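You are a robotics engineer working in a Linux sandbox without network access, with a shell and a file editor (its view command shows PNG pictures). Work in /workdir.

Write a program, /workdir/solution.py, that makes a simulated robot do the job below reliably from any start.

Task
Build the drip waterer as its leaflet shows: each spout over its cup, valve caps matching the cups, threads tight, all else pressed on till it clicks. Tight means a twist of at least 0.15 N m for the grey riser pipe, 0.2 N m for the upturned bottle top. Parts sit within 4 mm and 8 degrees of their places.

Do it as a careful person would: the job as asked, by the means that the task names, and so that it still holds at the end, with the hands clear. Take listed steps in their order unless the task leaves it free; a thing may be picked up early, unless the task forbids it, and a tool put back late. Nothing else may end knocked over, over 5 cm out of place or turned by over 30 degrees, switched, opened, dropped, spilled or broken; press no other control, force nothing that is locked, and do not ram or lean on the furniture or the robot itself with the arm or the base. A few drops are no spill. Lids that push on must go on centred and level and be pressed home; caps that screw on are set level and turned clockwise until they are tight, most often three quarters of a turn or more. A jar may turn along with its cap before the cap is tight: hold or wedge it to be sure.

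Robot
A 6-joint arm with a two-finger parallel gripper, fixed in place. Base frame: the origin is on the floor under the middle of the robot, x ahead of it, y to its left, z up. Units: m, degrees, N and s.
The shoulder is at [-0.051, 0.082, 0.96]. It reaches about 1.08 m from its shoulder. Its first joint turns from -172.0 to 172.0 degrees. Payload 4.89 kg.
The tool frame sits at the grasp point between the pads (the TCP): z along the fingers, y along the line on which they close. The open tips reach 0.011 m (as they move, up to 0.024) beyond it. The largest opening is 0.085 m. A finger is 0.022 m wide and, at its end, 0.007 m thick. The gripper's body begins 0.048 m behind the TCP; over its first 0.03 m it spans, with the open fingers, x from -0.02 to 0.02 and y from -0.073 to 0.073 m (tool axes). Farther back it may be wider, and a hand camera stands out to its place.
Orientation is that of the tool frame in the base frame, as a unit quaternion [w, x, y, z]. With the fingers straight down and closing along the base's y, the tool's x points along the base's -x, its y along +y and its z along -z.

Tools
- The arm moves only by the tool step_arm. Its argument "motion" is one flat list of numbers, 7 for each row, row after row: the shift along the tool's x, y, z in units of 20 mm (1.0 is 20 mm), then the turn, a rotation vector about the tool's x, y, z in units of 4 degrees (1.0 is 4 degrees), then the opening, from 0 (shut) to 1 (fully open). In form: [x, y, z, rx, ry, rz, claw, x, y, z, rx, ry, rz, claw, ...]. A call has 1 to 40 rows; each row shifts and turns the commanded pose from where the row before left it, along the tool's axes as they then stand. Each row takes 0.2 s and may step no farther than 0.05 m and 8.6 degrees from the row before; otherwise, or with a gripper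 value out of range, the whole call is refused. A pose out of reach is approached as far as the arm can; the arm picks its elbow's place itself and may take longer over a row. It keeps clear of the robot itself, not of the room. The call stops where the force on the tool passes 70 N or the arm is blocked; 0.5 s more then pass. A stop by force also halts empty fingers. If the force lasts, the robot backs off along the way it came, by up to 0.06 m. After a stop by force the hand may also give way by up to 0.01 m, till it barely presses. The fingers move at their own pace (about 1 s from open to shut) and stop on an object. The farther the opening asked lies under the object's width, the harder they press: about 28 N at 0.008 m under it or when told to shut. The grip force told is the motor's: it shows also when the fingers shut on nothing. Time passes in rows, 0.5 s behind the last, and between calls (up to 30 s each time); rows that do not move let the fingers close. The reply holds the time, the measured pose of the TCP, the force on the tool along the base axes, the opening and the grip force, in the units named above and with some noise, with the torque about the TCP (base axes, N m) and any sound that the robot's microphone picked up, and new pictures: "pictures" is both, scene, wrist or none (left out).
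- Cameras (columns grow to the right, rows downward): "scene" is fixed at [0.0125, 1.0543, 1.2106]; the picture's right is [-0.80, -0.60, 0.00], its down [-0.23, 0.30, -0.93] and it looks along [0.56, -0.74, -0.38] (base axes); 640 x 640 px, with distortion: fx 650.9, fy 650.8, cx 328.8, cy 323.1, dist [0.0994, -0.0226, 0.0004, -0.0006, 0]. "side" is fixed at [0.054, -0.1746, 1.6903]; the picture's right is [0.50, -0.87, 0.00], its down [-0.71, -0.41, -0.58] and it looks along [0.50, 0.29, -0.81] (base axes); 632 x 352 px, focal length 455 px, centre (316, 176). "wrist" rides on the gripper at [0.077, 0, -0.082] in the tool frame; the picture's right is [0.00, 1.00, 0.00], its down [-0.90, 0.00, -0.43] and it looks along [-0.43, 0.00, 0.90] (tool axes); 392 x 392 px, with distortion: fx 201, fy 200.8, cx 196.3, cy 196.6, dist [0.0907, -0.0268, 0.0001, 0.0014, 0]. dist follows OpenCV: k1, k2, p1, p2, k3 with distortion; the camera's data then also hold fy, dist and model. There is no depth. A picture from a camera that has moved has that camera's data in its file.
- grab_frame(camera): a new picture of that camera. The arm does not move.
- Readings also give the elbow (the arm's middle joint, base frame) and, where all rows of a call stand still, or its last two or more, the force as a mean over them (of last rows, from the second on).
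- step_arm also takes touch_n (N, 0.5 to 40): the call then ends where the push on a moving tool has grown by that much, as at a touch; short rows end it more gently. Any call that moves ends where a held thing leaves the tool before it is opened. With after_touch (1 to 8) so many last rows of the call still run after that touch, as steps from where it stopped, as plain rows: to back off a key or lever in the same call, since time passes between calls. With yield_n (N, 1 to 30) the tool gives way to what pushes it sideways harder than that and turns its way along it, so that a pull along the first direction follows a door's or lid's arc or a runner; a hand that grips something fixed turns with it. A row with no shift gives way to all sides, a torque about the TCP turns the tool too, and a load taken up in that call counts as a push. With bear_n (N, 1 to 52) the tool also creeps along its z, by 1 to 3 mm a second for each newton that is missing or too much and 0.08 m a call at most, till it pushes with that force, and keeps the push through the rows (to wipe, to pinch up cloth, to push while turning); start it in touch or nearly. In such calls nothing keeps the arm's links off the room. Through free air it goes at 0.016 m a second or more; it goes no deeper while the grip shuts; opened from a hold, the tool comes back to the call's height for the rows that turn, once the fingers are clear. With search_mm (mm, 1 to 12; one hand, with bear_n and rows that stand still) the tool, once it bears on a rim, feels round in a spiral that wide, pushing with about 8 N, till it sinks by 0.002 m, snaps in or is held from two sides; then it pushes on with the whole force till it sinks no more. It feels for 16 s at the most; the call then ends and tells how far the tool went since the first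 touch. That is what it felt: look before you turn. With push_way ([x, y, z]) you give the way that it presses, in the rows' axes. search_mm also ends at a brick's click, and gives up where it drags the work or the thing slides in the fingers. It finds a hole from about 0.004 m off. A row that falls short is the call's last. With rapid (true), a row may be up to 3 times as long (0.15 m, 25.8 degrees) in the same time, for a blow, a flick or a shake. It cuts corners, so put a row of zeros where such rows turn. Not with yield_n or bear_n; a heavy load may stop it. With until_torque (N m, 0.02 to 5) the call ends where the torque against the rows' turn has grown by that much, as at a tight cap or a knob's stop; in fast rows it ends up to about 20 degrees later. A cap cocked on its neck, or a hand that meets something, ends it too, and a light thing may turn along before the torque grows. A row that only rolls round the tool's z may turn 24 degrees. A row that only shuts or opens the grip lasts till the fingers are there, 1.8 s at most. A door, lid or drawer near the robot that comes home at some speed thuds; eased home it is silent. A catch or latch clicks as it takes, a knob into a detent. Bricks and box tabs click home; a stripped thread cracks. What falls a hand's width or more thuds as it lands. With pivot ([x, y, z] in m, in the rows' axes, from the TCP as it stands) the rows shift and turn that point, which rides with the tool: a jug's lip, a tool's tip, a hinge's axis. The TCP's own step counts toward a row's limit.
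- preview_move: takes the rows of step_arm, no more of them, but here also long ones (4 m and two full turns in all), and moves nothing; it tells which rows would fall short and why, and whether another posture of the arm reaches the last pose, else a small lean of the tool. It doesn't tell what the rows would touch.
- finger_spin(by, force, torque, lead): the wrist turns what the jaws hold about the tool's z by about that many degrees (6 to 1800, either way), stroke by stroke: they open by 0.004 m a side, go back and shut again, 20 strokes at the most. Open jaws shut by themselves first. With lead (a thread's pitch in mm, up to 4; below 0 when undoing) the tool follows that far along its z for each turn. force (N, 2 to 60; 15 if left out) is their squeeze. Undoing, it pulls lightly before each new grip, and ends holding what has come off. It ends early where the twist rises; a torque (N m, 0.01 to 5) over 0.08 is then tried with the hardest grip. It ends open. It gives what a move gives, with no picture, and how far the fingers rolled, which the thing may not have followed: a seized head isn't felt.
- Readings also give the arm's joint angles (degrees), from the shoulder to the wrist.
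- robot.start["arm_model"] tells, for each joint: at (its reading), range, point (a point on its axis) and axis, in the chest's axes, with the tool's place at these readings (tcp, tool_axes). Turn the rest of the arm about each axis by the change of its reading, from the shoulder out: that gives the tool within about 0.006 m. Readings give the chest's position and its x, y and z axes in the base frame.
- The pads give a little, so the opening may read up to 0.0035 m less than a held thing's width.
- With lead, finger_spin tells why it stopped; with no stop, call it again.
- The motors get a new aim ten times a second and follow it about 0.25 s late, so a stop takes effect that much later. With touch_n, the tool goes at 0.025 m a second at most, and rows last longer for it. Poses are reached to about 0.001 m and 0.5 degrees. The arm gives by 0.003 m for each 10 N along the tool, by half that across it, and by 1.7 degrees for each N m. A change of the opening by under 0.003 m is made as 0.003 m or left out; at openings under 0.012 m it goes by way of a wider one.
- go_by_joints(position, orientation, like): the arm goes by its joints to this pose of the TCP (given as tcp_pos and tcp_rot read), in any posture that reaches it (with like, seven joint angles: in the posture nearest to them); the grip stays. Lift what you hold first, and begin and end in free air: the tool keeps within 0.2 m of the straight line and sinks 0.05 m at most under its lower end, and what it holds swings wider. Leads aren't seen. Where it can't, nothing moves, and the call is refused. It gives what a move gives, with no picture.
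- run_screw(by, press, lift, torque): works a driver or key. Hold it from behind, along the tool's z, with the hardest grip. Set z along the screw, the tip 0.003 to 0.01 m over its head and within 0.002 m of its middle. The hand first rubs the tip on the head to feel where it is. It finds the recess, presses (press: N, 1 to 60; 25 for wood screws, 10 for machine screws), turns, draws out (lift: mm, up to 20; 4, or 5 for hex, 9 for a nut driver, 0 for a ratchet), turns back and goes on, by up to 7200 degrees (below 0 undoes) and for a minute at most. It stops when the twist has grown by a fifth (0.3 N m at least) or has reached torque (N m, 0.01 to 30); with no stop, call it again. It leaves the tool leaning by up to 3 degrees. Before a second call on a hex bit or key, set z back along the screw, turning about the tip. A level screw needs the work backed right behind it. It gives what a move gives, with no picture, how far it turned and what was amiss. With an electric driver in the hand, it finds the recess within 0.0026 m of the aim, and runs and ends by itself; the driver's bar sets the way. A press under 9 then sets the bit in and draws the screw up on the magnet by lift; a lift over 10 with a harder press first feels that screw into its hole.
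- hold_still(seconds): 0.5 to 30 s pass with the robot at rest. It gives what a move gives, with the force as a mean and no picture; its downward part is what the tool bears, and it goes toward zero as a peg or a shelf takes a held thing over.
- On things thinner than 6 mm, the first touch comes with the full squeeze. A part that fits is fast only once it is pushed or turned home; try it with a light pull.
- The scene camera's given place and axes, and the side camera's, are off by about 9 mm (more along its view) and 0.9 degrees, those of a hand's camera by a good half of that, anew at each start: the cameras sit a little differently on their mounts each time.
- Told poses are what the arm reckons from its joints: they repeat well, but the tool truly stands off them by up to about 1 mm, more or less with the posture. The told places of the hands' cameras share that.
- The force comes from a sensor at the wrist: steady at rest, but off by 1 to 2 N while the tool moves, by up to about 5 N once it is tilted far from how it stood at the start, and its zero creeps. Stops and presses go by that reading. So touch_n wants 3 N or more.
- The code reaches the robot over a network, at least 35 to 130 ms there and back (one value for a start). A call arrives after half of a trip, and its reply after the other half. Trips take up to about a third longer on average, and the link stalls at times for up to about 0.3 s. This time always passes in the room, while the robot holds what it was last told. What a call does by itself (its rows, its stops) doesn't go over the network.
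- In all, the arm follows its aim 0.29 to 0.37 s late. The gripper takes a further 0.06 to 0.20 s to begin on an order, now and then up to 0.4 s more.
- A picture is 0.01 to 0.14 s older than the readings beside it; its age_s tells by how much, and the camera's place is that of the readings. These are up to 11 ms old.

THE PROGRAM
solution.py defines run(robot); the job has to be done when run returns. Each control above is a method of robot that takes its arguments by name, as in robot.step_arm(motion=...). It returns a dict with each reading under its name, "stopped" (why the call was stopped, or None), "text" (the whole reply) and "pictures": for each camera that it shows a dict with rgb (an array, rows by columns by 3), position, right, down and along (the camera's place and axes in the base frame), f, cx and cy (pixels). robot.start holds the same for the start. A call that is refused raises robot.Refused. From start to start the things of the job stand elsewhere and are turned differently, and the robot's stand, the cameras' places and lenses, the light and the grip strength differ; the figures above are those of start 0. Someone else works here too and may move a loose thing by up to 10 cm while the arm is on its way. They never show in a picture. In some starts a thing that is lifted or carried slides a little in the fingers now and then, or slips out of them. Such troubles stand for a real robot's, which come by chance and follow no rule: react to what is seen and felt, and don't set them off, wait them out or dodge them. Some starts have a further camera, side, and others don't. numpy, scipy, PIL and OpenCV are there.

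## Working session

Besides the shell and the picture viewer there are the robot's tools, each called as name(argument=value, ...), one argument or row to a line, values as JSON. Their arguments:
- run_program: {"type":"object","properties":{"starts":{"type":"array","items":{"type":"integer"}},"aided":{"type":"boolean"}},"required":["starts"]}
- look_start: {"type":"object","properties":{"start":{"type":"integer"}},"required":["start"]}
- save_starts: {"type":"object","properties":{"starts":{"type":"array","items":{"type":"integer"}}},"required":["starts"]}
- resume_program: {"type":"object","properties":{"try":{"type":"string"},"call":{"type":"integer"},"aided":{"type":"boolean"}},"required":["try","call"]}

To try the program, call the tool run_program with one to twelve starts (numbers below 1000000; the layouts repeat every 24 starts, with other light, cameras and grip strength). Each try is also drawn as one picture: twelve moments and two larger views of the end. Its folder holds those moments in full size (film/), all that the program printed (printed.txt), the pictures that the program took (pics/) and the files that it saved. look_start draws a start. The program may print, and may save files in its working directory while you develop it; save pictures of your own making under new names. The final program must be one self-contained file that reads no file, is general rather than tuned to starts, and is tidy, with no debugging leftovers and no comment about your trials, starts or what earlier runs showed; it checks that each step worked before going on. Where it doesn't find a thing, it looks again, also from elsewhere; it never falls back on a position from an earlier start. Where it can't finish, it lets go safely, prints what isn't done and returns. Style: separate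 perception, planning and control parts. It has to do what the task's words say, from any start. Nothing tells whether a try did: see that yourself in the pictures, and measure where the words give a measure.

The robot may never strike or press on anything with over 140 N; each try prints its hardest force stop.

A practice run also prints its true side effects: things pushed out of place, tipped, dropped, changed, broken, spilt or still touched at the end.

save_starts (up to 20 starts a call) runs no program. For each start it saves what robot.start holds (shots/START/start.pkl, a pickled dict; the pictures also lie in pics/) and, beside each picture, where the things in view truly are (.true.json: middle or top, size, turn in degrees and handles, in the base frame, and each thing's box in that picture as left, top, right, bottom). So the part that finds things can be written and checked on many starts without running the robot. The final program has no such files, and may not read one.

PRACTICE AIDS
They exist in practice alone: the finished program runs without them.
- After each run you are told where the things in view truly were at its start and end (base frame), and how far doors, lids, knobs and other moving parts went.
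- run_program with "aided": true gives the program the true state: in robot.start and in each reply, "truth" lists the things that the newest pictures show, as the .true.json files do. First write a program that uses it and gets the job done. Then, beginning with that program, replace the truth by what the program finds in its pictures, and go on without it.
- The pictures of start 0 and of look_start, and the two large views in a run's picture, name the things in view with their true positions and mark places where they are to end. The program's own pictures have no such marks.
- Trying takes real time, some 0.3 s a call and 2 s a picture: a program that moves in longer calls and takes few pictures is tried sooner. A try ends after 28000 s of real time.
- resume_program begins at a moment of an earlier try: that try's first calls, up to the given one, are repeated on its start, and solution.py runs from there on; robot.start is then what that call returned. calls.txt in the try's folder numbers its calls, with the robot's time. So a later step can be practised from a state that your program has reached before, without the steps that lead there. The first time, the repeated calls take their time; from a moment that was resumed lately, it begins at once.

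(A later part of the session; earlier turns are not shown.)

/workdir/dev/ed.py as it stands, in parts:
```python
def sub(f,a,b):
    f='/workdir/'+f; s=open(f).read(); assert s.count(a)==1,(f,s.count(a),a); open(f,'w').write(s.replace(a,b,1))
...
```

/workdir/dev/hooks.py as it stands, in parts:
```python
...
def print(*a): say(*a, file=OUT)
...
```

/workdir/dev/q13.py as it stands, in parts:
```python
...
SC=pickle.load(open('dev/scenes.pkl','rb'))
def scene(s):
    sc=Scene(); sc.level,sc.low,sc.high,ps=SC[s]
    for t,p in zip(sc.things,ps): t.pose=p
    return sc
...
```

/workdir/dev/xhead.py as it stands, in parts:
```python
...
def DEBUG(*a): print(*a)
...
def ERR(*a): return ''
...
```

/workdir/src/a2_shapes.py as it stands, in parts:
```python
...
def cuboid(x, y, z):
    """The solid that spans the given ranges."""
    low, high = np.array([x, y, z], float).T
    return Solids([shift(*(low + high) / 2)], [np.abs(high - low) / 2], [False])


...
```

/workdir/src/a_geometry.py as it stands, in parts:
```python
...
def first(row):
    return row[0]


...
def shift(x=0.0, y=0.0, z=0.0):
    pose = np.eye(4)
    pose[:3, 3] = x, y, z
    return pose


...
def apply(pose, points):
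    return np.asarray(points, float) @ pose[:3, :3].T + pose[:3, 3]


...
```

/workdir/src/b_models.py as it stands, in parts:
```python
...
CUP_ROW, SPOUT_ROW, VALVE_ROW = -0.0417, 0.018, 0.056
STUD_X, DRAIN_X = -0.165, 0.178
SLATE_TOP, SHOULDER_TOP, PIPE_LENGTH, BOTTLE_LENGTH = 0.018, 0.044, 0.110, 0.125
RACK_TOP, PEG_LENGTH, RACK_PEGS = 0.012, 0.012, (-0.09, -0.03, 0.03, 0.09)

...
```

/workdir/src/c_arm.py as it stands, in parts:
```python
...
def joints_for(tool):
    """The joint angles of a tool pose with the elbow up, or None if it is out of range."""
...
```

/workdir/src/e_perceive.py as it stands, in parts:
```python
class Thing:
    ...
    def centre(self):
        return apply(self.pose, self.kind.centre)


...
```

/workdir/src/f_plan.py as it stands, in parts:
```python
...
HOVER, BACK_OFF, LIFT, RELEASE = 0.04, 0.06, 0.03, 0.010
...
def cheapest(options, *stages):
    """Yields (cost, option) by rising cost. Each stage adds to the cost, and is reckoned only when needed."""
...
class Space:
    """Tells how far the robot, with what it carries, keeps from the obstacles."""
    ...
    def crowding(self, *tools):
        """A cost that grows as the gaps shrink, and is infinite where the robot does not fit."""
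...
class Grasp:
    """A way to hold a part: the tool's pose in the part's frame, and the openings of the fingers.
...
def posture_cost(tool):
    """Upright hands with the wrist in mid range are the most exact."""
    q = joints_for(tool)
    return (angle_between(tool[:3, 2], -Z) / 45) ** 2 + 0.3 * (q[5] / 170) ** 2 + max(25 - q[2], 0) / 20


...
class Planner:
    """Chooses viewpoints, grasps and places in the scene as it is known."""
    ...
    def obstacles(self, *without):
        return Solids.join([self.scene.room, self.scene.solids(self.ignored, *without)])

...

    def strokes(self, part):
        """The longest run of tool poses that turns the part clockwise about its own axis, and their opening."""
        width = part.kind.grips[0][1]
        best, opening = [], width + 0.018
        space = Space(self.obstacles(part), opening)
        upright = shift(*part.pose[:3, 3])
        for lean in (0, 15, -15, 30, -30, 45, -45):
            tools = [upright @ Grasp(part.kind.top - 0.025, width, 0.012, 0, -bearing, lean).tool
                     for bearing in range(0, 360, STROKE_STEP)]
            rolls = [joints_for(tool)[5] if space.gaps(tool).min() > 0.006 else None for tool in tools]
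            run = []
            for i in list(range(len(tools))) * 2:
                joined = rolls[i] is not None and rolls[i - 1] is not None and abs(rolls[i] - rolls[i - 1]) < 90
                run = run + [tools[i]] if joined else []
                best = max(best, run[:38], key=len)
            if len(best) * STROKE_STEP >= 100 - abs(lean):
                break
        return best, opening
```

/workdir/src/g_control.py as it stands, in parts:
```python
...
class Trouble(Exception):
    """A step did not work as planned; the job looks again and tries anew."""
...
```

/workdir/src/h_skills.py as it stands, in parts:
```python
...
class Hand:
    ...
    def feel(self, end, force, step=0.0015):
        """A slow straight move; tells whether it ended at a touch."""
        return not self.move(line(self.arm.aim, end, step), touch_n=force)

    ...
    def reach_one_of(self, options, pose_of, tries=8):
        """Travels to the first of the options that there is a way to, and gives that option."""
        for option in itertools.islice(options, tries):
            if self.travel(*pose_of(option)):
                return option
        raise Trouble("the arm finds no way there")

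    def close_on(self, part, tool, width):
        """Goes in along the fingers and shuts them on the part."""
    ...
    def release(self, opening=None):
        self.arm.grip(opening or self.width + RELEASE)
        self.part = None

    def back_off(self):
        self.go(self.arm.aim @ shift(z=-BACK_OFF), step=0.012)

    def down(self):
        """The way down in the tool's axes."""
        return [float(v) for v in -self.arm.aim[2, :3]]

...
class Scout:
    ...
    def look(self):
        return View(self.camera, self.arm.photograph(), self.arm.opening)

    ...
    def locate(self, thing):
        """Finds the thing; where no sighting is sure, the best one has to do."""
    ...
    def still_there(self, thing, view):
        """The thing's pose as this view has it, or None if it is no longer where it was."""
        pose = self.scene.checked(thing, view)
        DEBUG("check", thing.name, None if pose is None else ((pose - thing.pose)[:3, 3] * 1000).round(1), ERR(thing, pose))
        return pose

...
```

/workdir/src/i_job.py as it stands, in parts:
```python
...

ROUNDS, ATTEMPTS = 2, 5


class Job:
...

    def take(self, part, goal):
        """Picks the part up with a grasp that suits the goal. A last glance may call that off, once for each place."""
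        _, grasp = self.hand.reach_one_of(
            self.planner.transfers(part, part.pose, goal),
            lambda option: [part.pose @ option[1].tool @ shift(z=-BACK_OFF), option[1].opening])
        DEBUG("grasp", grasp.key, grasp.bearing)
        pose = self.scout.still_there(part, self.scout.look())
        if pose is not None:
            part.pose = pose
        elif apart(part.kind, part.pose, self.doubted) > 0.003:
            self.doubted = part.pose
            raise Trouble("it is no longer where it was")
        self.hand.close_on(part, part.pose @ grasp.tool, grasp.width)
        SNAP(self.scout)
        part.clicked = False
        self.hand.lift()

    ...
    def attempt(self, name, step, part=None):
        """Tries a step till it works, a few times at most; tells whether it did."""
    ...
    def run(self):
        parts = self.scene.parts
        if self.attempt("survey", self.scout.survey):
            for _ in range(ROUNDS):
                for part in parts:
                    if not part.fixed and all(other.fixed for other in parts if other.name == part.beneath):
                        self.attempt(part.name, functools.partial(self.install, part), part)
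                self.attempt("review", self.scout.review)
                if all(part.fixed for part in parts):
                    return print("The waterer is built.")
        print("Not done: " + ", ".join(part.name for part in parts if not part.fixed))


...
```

```bash
cd /workdir; cat src/e_scene.py; cat dev/ed.py
```

```text
def turned_to_handle(kind, pose, views, others):
    """The cup's pose, turned to where its handle stands out from its body."""
    body, handle = Solids.join(shape.solids for shape in kind.shapes[:-1]).grown(0.001).moved(pose), kind.shapes[-1]
    poses = [pose @ turn(Z, yaw) for yaw in range(0, 360, 4)]
    points = np.concatenate([apply(turned, handle.points) for turned in poses])
    total, count = np.zeros((2, len(points)))
    for view in views:
        pixels = view.project(points)
        seen = view.camera.inside(pixels) & ~body.hide(points + 0.1 * unit(points - view.eye), view.eye)
        seen &= ~Solids.join([others, view.hand]).hide(points, view.eye)
        total += seen * view.likeness(handle.colour, pixels)
        count += seen
    share = total.reshape(len(poses), -1).sum(axis=1) / (count.reshape(len(poses), -1).sum(axis=1) + 4)
    return poses[np.argmax(share - 0.4 * (np.roll(share, 3) + np.roll(share, -3)))]


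def hole_down(kind, pose, views, others):
    """The cap's pose, turned over if its dark hole shows at the wrong end."""
    def darkness(end):
        total, count = 0.02, 0.1
        spots = apply(end, Lathe.spin(np.repeat([[0.0012, 0], [0.0078, 0]], 8, axis=0), np.arange(16) * np.pi / 4))
        for view in views:
            facing, pixels = -end[:3, 2] @ unit(view.eye - end[:3, 3]), view.project(spots)
            hidden = Solids.join([others, view.hand]).hide(spots + 0.003 * unit(view.eye - spots), view.eye)
            if facing > 0.2 and view.camera.inside(pixels).all() and not hidden.any():
                middle, ring = np.median(sample(view.image, pixels).mean(axis=1).reshape(2, 8), axis=1)
                total, count = total + facing * (1 - middle / (ring + 1)), count + facing
        return total / count

    DEBUG("ends", round(darkness(pose), 2), round(darkness(pose @ shift(z=kind.top) @ FLIP), 2))
    return max(pose, pose @ shift(z=kind.top) @ FLIP, key=darkness)


class Scene:
    """What is known of the table and of the things on it."""

    def __init__(self):
        self.base, self.rack = Thing("base", BASE), Thing("spout rack", RACK)
        self.block, self.leaflet = Thing("block", BLOCK), Thing("leaflet", LEAFLET)
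        self.parts = [Thing(*step) for step in leaflet_steps()]
        self.things = [self.base, self.leaflet, self.rack, self.block, *self.parts]
        self.level, self.low, self.high = 0.0, None, None

    @property
    def room(self):
        """The table, and the wall behind it with its window sill."""
        (x0, y0), (x1, y1), z = self.low, self.high, self.level
        return Solids.join([cuboid((x0, x1), (y0, y1), (z - 0.1, z)), cuboid((x1, x1 + 0.1), (-2, 2), (0, z + 0.2)),
                            cuboid((x1 + 0.02, x1 + 0.1), (-2, 2), (0, 2)),
                            cuboid((x1 - 0.046, x1 + 0.1), (-2, 2), (z + 0.175, z + 0.213))])

    def solids(self, *without):
        return Solids.join(thing.solids for thing in self.things if thing.pose is not None and thing not in without)

    def goal(self, part):
        return self.base.pose @ part.place

    def is_seated(self, part, pose):
        """Whether the part at that pose is on its seat, though it may not be home yet; one that is gets more slack."""
        off = inverse(self.goal(part)) @ pose
        turned = angle_between(off[:3, 2], Z) if part.kind.symmetric else gap(off, np.eye(4))[1]
        aside, askew = (0.0045, 8) if part.clicked or part.fixed else (0.003, 5)
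        return np.hypot(*off[:2, 3]) < aside and -aside < off[2, 3] < part.joint.play + 0.001 and turned < askew

    def find_table(self, views, levels):
        """Takes the level at which the views agree best about the table, and the table's extent there."""
        plan = PlanView(views, (-0.1, -1.0), (1.3, 1.3), 0.01)

        def blur(z):
            share = plan.share("table", z)[sum(row[1].astype(int) for row in plan.sightings(z)) > 1]
            return (share @ (1 - share) + 1) / (share.sum() + 1)

        self.level = min(levels, key=blur)
        mask = cv2.morphologyEx(np.uint8(plan.share("table", self.level) > 0.5), cv2.MORPH_OPEN, np.ones((3, 3)))
        count, labels, stats, _ = cv2.connectedComponentsWithStats(mask)
        if count > 1:
            cells = plan.grid[labels == 1 + stats[1:, cv2.CC_STAT_AREA].argmax()][:, :2]
            self.low, self.high = cells.min(axis=0) - 0.005, cells.max(axis=0) + 0.005
        return count > 1

    def plan_view(self, views, cell, around=SHOULDER, reach=9.0):
        """A plan view of the whole table, or of that reach round a point."""
        centre = np.clip(around[:2], self.low, self.high)
        return PlanView(views, np.maximum(centre - reach, self.low), np.minimum(centre + reach, self.high), cell)

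    def views_of(self, thing, pose, views, count=5):
        """The nearest views that show the thing at that pose."""
        centre, others = apply(pose, thing.kind.centre[None]), self.solids(thing)

        def shows(view):
            return (view.camera.inside(view.project(centre))[0]
                    and not Solids.join([others, view.hand]).hide(centre + 0.02 * unit(view.eye - centre), view.eye)[0])

        return sorted(filter(shows, views), key=lambda view: np.linalg.norm(view.eye - centre))[:count]

    def quality(self, thing, pose, views):
        """From 0 to 1, how well the views bear the pose out. A part must neither float nor be sunk in things."""
        kind, others = thing.kind, self.solids(thing)
        edges, colours, amount = agreement(kind, pose, views, others)
        quality = edges * np.sqrt(colours) * amount / (amount + 5)
        if thing.joint is None:
            return quality
        height, gaps = bottom(kind.spheres, pose) - self.level, others.distance(apply(pose, kind.spheres[:, :3]))
        resting = height > (-0.004 if kind.symmetric else -0.008) and min(height, *gaps - kind.spheres[:, 3]) < 0.008
        return quality * (1 if resting else 0.6) * (1 - (gaps < 0).mean() * (pose[2, 2] < 0.9))

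    def try_pose(self, thing, pose, views, freedom=SLIDING):
        """Fits the thing from that pose on; gives the fit's quality, the pose and the views used."""
        kind, others = thing.kind, self.solids(thing)
        if not views:
            return 0.0, pose, views
        if kind is not SPOUT:
            reaches = (10, 8, 6, 4) if freedom is FREE or thing.joint is None else (6, 4)
            pose = fit(kind, pose, views, others, freedom, reaches, by_colour=True)
        pose = fit(kind, pose, views, others, freedom, (4, 3, 2, 1.5) if kind is SPOUT else (3, 2, 1.5))
        if thing.name.endswith("cup"):
            pose = fit(kind, turned_to_handle(kind, pose, views, others), views, others, freedom, (2, 1.5))
        return self.quality(thing, pose, views), pose, views

    def rests_near(self, part, pose):
        """The poses near that one in which the part would rest, each with the freedom that is left to it.

        A cap or the strainer gets all of its attitudes, for its stubby head looks much alike in them.
        """
        kind = part.kind
        head = kind.grips[0][0] * Z if kind is STRAINER else kind.centre
        for rest, _, _ in kind.rests[:2] if kind is not SPOUT else [(UPRIGHT, [], 0), kind.rests[0]]:
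            up = pose[:3, :3] @ apply(turn(Z, heading(pose[2, :3]) - heading(rest[2, :3])), rest[2, :3])
            options = [turn(unit(np.cross(up, Z)), angle_between(up, Z)) @ pose] * (angle_between(up, Z) < 20)
            if part.name.endswith("cap") or kind is STRAINER:
                options = [turn(Z, yaw) @ rest for yaw in range(0, 360 if kind is STRAINER else 180, 30)]
            for option in options if rest[2, 3] else options[:1]:
                option = shift(*apply(pose, head) - apply(option, head)) @ option
                drop = option[2, 3] - self.level - rest[2, 3]
                yield (raised(option, -drop), SLIDING) if abs(drop) < 0.004 else (option, LEVEL)

    def fit_freely(self, part, pose, views):
        """Like try_pose in any attitude. A slim spout is easily missed, so a doubtful fit is shaken and done anew."""
        row, random = self.try_pose(part, pose, views, FREE), np.random.default_rng(0)
        for _ in range(30):
            if part.kind is not SPOUT or not 0.15 < row[0] < 0.6:
                break
            centre = shift(*apply(row[1], part.kind.centre))
            shaken = centre @ twist(random.normal(0, np.repeat([0.003, 0.1], 3))) @ inverse(centre) @ row[1]
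            row = max(row, self.try_pose(part, shaken, views, FREE), key=first)
        return row

    def refine(self, thing, pose, views, upset=False):
        """Like try_pose, for a part that may also lie propped up on something, or anyhow if it is upset."""
        kind = thing.kind
        if thing.joint is None or not (upset or kind in (BOTTLE, PIPE, STRAINER)):
            return self.try_pose(thing, pose, views)
        free = self.fit_freely(thing, pose, views)
        starts = [start for near in [pose, free[1]][:1 + (apart(kind, pose, free[1]) > 0.003)]
                  for start in self.rests_near(thing, near)]
        row = max((self.try_pose(thing, start, views, freedom) for start, freedom in starts), key=first,
                  default=(0.0, pose, views))
        free = max(free, self.try_pose(thing, row[1], views, FREE), key=first)
        margin = 0.1 if free[1][2, 2] > 0.7 else 0.04
        if free[0] > row[0] + margin and (not starts or apart(kind, row[1], free[1]) > 0.003):
            row = free
        if thing.name.endswith("cap"):
            return row[0], hole_down(kind, row[1], views, self.solids(thing)), views
        return row

    def search(self, thing, plan, empty=(), tries=6, upset=False):
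        """The best fit among the places where the colours suit the thing, but for those known to be empty."""
        taken, upset = Solids.join([self.solids(thing), *empty]), upset and thing.joint is not None
        best = 0.0, None, []
        for method in (plan.candidates, plan.tumbled)[:1 + upset]:
            found = method(thing.kind, self.level, taken, tries)
            for score, pose in found[:tries]:
                if best[0] > thing.kind.sure + 0.1 and score < 0.75 * found[0][0]:
                    break
                best = max(best, self.refine(thing, pose, self.views_of(thing, pose, plan.views), upset), key=first)
        return best

    def is_perched(self, part):
        """Whether it is a round part that lies on another thing, from where it could roll away."""
        return (part.kind in (BOTTLE, PIPE) and part.pose is not None and abs(part.pose[2, 2]) < 0.5
                and part.centre[2] > self.level + part.kind.rests[1][0][2, 3] + 0.005)

    def is_on_rack(self, part):
        return part.kind is SPOUT and not part.fixed and part.pose is not None and self.rack.pose is not None \
            and any(apart(SPOUT, part.pose, along(peg[:3, 3], Z) @ turn(Z, heading(part.pose[:3, 0]))) < 0.008
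                    for peg in pegs_of(self.rack.pose))

    def settle(self, thing, row, least=0.25):
        """Takes a fit that is good enough as the thing's pose; the base and the rack take their parts along."""
        quality, pose = row[:2]
        if quality <= least:
            return False
        if thing is self.rack and thing.pose is not None:
            pose = min(pose, pose @ RACK_TURNED, key=lambda option: gap(option, thing.pose)[1])
        for part in self.parts:
            if thing is self.base and part.fixed or thing is self.rack and self.is_on_rack(part):
                part.pose = pose @ inverse(thing.pose) @ part.pose
        thing.quality, thing.pose = quality, pose
        return True

    def find_base(self, views):
        self.find_table(views, self.level + np.arange(-0.06, 0.061, 0.01))
        _, pose, near = self.search(self.base, self.plan_view(views, 0.006), tries=2)
        if pose is None:
            return False
        pose = fit(BASE, pose, near, Solids(), LEVEL, (10, 8, 6, 4, 3, 2, 1.5), calibrate=True)
        self.level = pose[2, 3]
        return self.settle(self.base, (self.quality(self.base, pose, near), pose))

    def calibrate(self, views):
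        """Fits the base and the camera's mount together; the base also gives the table's true level."""
        near = self.views_of(self.base, self.base.pose, views, 12)
        pose = fit(BASE, self.base.pose, near, self.solids(self.base), LEVEL, (6, 4, 4, 3, 2, 1.5, 1.5), calibrate=True)
        self.settle(self.base, (self.quality(self.base, pose, near), pose), 0)
        self.find_table(views, [pose[2, 3]])

    def find_things(self, views):
        """Finds the large things first, since they hide the small ones, and the block anew behind the bottle."""
        coarse, fine = self.plan_view(views, 0.006), self.plan_view(views, 0.003)
        loose = sorted((part for part in self.parts if part.kind is not SPOUT), key=lambda part: -part.kind.radius)
        for thing in (self.leaflet, self.rack, self.block, *loose):
            found = self.settle(thing, self.search(thing, coarse if thing.kind.radius > 0.05 else fine))
            if found and thing is self.rack:
                self.find_spouts(views)
        if self.block.pose is not None:
            starts = [self.block.pose @ turn(Z, yaw) for yaw in (0, -10, 10, -20, 20)]
            near = self.views_of(self.block, self.block.pose, views)
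            self.settle(self.block, max((self.try_pose(self.block, pose, near) for pose in starts), key=first))
        DEBUG("survey", [(t.name, round(t.quality, 2), ERR(t, t.pose)) for t in self.things])

    def find_spouts(self, views):
        """The spouts stand on the pegs of the rack, which looks much the same from either side without them."""
        spouts = [part for part in self.parts if part.kind is SPOUT]
        racks = [self.rack.pose, self.rack.pose @ RACK_TURNED]
        self.rack.pose = None
        rows = [[self.try_pose(spouts[0], peg, self.views_of(spouts[0], peg, views)) for peg in pegs_of(rack)]
                for rack in racks]
        side = np.argmax([sum(row[0] for row in pegs) for pegs in rows])
        self.rack.pose = racks[side]
        for spout, row in zip(spouts, rows[side]):
            self.settle(spout, row, 0.15)

    def checked(self, thing, view):
        """The thing's pose with the small correction that one view can give, or None if the view shows it gone."""
        others = self.solids(thing)
        freedom = SLIDING if thing.kind is BASE or thing.pose[2, 2] < 0.9 else SLIDING[:2]
        if agreement(thing.kind, thing.pose, [view], others)[2] < 15:
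            return thing.pose
        pose = fit(thing.kind, thing.pose, [view], others, freedom, (4, 3, 2, 1.5))
        before, after = self.quality(thing, thing.pose, [view]), self.quality(thing, pose, [view])
        moved = np.linalg.norm(apply(pose, thing.kind.centre) - thing.centre)
        DEBUG("checked", round(before, 2), round(after, 2), round(moved * 1000, 1))
        if moved < 0.0015 and after > max(before + (0 if thing.kind is BASE else 0.1), 0.25):
            return pose
        return thing.pose if before > max(after - 0.15, 0.2) or (after > 0.25 and moved < 0.003) else None
def sub(f,a,b):
    f='/workdir/'+f; s=open(f).read(); assert s.count(a)==1,(f,s.count(a),a); open(f,'w').write(s.replace(a,b,1))
def cut(f,a,b,new):
    """replace from the start of a up to the start of b (None: the end)"""
    f='/workdir/'+f; s=open(f).read(); i=s.index(a); j=len(s) if b is None else s.index(b,i+1); open(f,'w').write(s[:i]+new+s[j:])
```

```bash
cd /workdir; cp -r src /tmp/src_bak3; python - <<'EOF'
exec(open('dev/ed.py').read())
sub('src/b_models.py',"RACK_TOP, PEG_LENGTH, RACK_PEGS","SILL_DEPTH, SILL_HEIGHTS = 0.046, np.array([0.175, 0.213])\nRACK_TOP, PEG_LENGTH, RACK_PEGS")
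sub('src/e_scene.py',"cuboid((x1 - 0.046, x1 + 0.1), (-2, 2), (z + 0.175, z + 0.213))])\n",
'''cuboid((x1 - SILL_DEPTH, x1 + 0.1), (-2, 2), z + SILL_HEIGHTS)])

    @property
    def sill_gap(self):
        """How far the riser's place is in front of the window sill."""
        return self.high[0] - SILL_DEPTH - apply(self.base.pose, [STUD_X, VALVE_ROW, 0])[0]
''')
sub('src/f_plan.py','''    def strokes(self, part):''','''    def base_grips(self):
        """Grasps of the base's drain fitting, the best first."""
        base = self.scene.base
        grasps = [Grasp(0.038, 0.020, 0.008, 0.008, bearing, lean) for bearing in (0, 180) for lean in (0, -15, 15)]
        tools = [(base.pose @ shift(DRAIN_X, VALVE_ROW) @ grasp.tool, grasp) for grasp in grasps]
        return cheapest(((posture_cost(tool), (tool, grasp)) for tool, grasp in tools if joints_for(tool) is not None),
                        lambda option: Space(self.obstacles(base), option[1].opening).crowding(option[0]))

    def strokes(self, part):''')
sub('src/h_skills.py','''    def down(self):''','''    def drag(self, thing, tool, width, way):
        """Takes hold of a large thing and slides it over the table."""
        self.close_on(thing, tool, width)
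        self.part = None
        self.feel(shift(*way) @ tool, 20, step=0.003)
        thing.pose = self.arm.pose @ self.hold
        self.release()
        self.back_off()

    def down(self):''')
sub('src/i_job.py','''    def take(self, part, goal):''','''    def make_room(self, origin):
        """Draws the base out from under the window sill if the bottle would not fit there, but not far from where it was."""
        base = self.scene.base
        way = np.array([origin[0] - MOST_DRAG - base.centre[0], 0, 0])
        if self.scene.sill_gap < 0.045 and way[0] < -0.005:
            _, (tool, grasp) = self.hand.reach_one_of(
                self.planner.base_grips(), lambda option: [option[1][0] @ shift(z=-BACK_OFF), option[1][1].opening])
            seen = self.scout.still_there(base, self.scout.look()) is not None
            if seen:
                self.hand.drag(base, tool, grasp.width, way)
            self.scout.locate(base)
            DEBUG("dragged", base.centre - origin, self.scene.sill_gap, ERR(base, base.pose))
            if not seen or base.centre[0] > origin[0] - MOST_DRAG + 0.01:
                raise Trouble("the base is still under the sill")

    def take(self, part, goal):''')
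sub('src/i_job.py','''            for _ in range(ROUNDS):''','''            self.attempt("making room", functools.partial(self.make_room, self.scene.base.centre))
            for _ in range(ROUNDS):''')
sub('src/i_job.py',"ROUNDS, ATTEMPTS = 2, 5","ROUNDS, ATTEMPTS = 2, 5\nMOST_DRAG = 0.043")
EOF
python dev/build.py; cat > /tmp/q.py <<'EOF'
import sys; sys.argv=sys.argv[:1]
exec(open('/workdir/dev/q13.py').read().split("for s in (")[0])
for s in sorted(SC):
    sc=scene(s); print(s%24,s,round(sc.sill_gap,3),end=' | ')
sc=scene(68); pl=Planner(sc)
print([(round(c,2),g.bearing,g.lean) for c,(t,g) in pl.base_grips()])
print([(t.name,t.centre.round(2).tolist()) for t in sc.things if t.pose is not None])
EOF
python /tmp/q.py
```

```text
2260 lines
2 50 0.287 | 3 51 0.23 | 5 53 0.217 | 8 56 0.228 | 9 57 0.227 | 10 58 0.236 | 15 63 0.211 | 16 64 0.223 | 17 65 0.212 | 18 66 0.243 | 19 67 0.21 | 20 68 0.009 | 21 69 0.229 | 23 71 0.048 | [(np.float64(0.0), 180, 0), (np.float64(0.11), 180, 15), (np.float64(0.12), 180, -15), (np.float64(0.27), 0, 0), (np.float64(0.37), 0, 15), (np.float64(0.39), 0, -15)]
[('base', [0.61, 0.35, 0.75]), ('leaflet', [0.73, 0.69, 0.85]), ('spout rack', [0.61, 0.12, 0.73]), ('block', [0.55, 0.74, 0.73]), ('red cup', [0.33, 0.44, 0.76]), ('yellow cup', [0.39, 0.9, 0.76]), ('blue cup', [0.4, -0.04, 0.76]), ('white cup', [0.33, 0.55, 0.76]), ('red valve cap', [0.32, 0.35, 0.73]), ('yellow valve cap', [0.5, 0.59, 0.73]), ('blue valve cap', [0.54, 0.58, 0.73]), ('white valve cap', [0.26, 0.7, 0.73]), ("red cup's spout", [0.7, 0.14, 0.79]), ("yellow cup's spout", [0.65, 0.12, 0.79]), ("blue cup's spout", [0.59, 0.11, 0.79]), ("white cup's spout", [0.53, 0.09, 0.79]), ('drain cap', [0.6, 0.08, 0.73]), ('riser pipe', [0.42, 0.81, 0.73]), ('strainer', [0.4, 0.59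, 0.74]), ('bottle top', [0.46, 0.72, 0.75]), ('lid', [0.49, 0.51, 0.73])]
```

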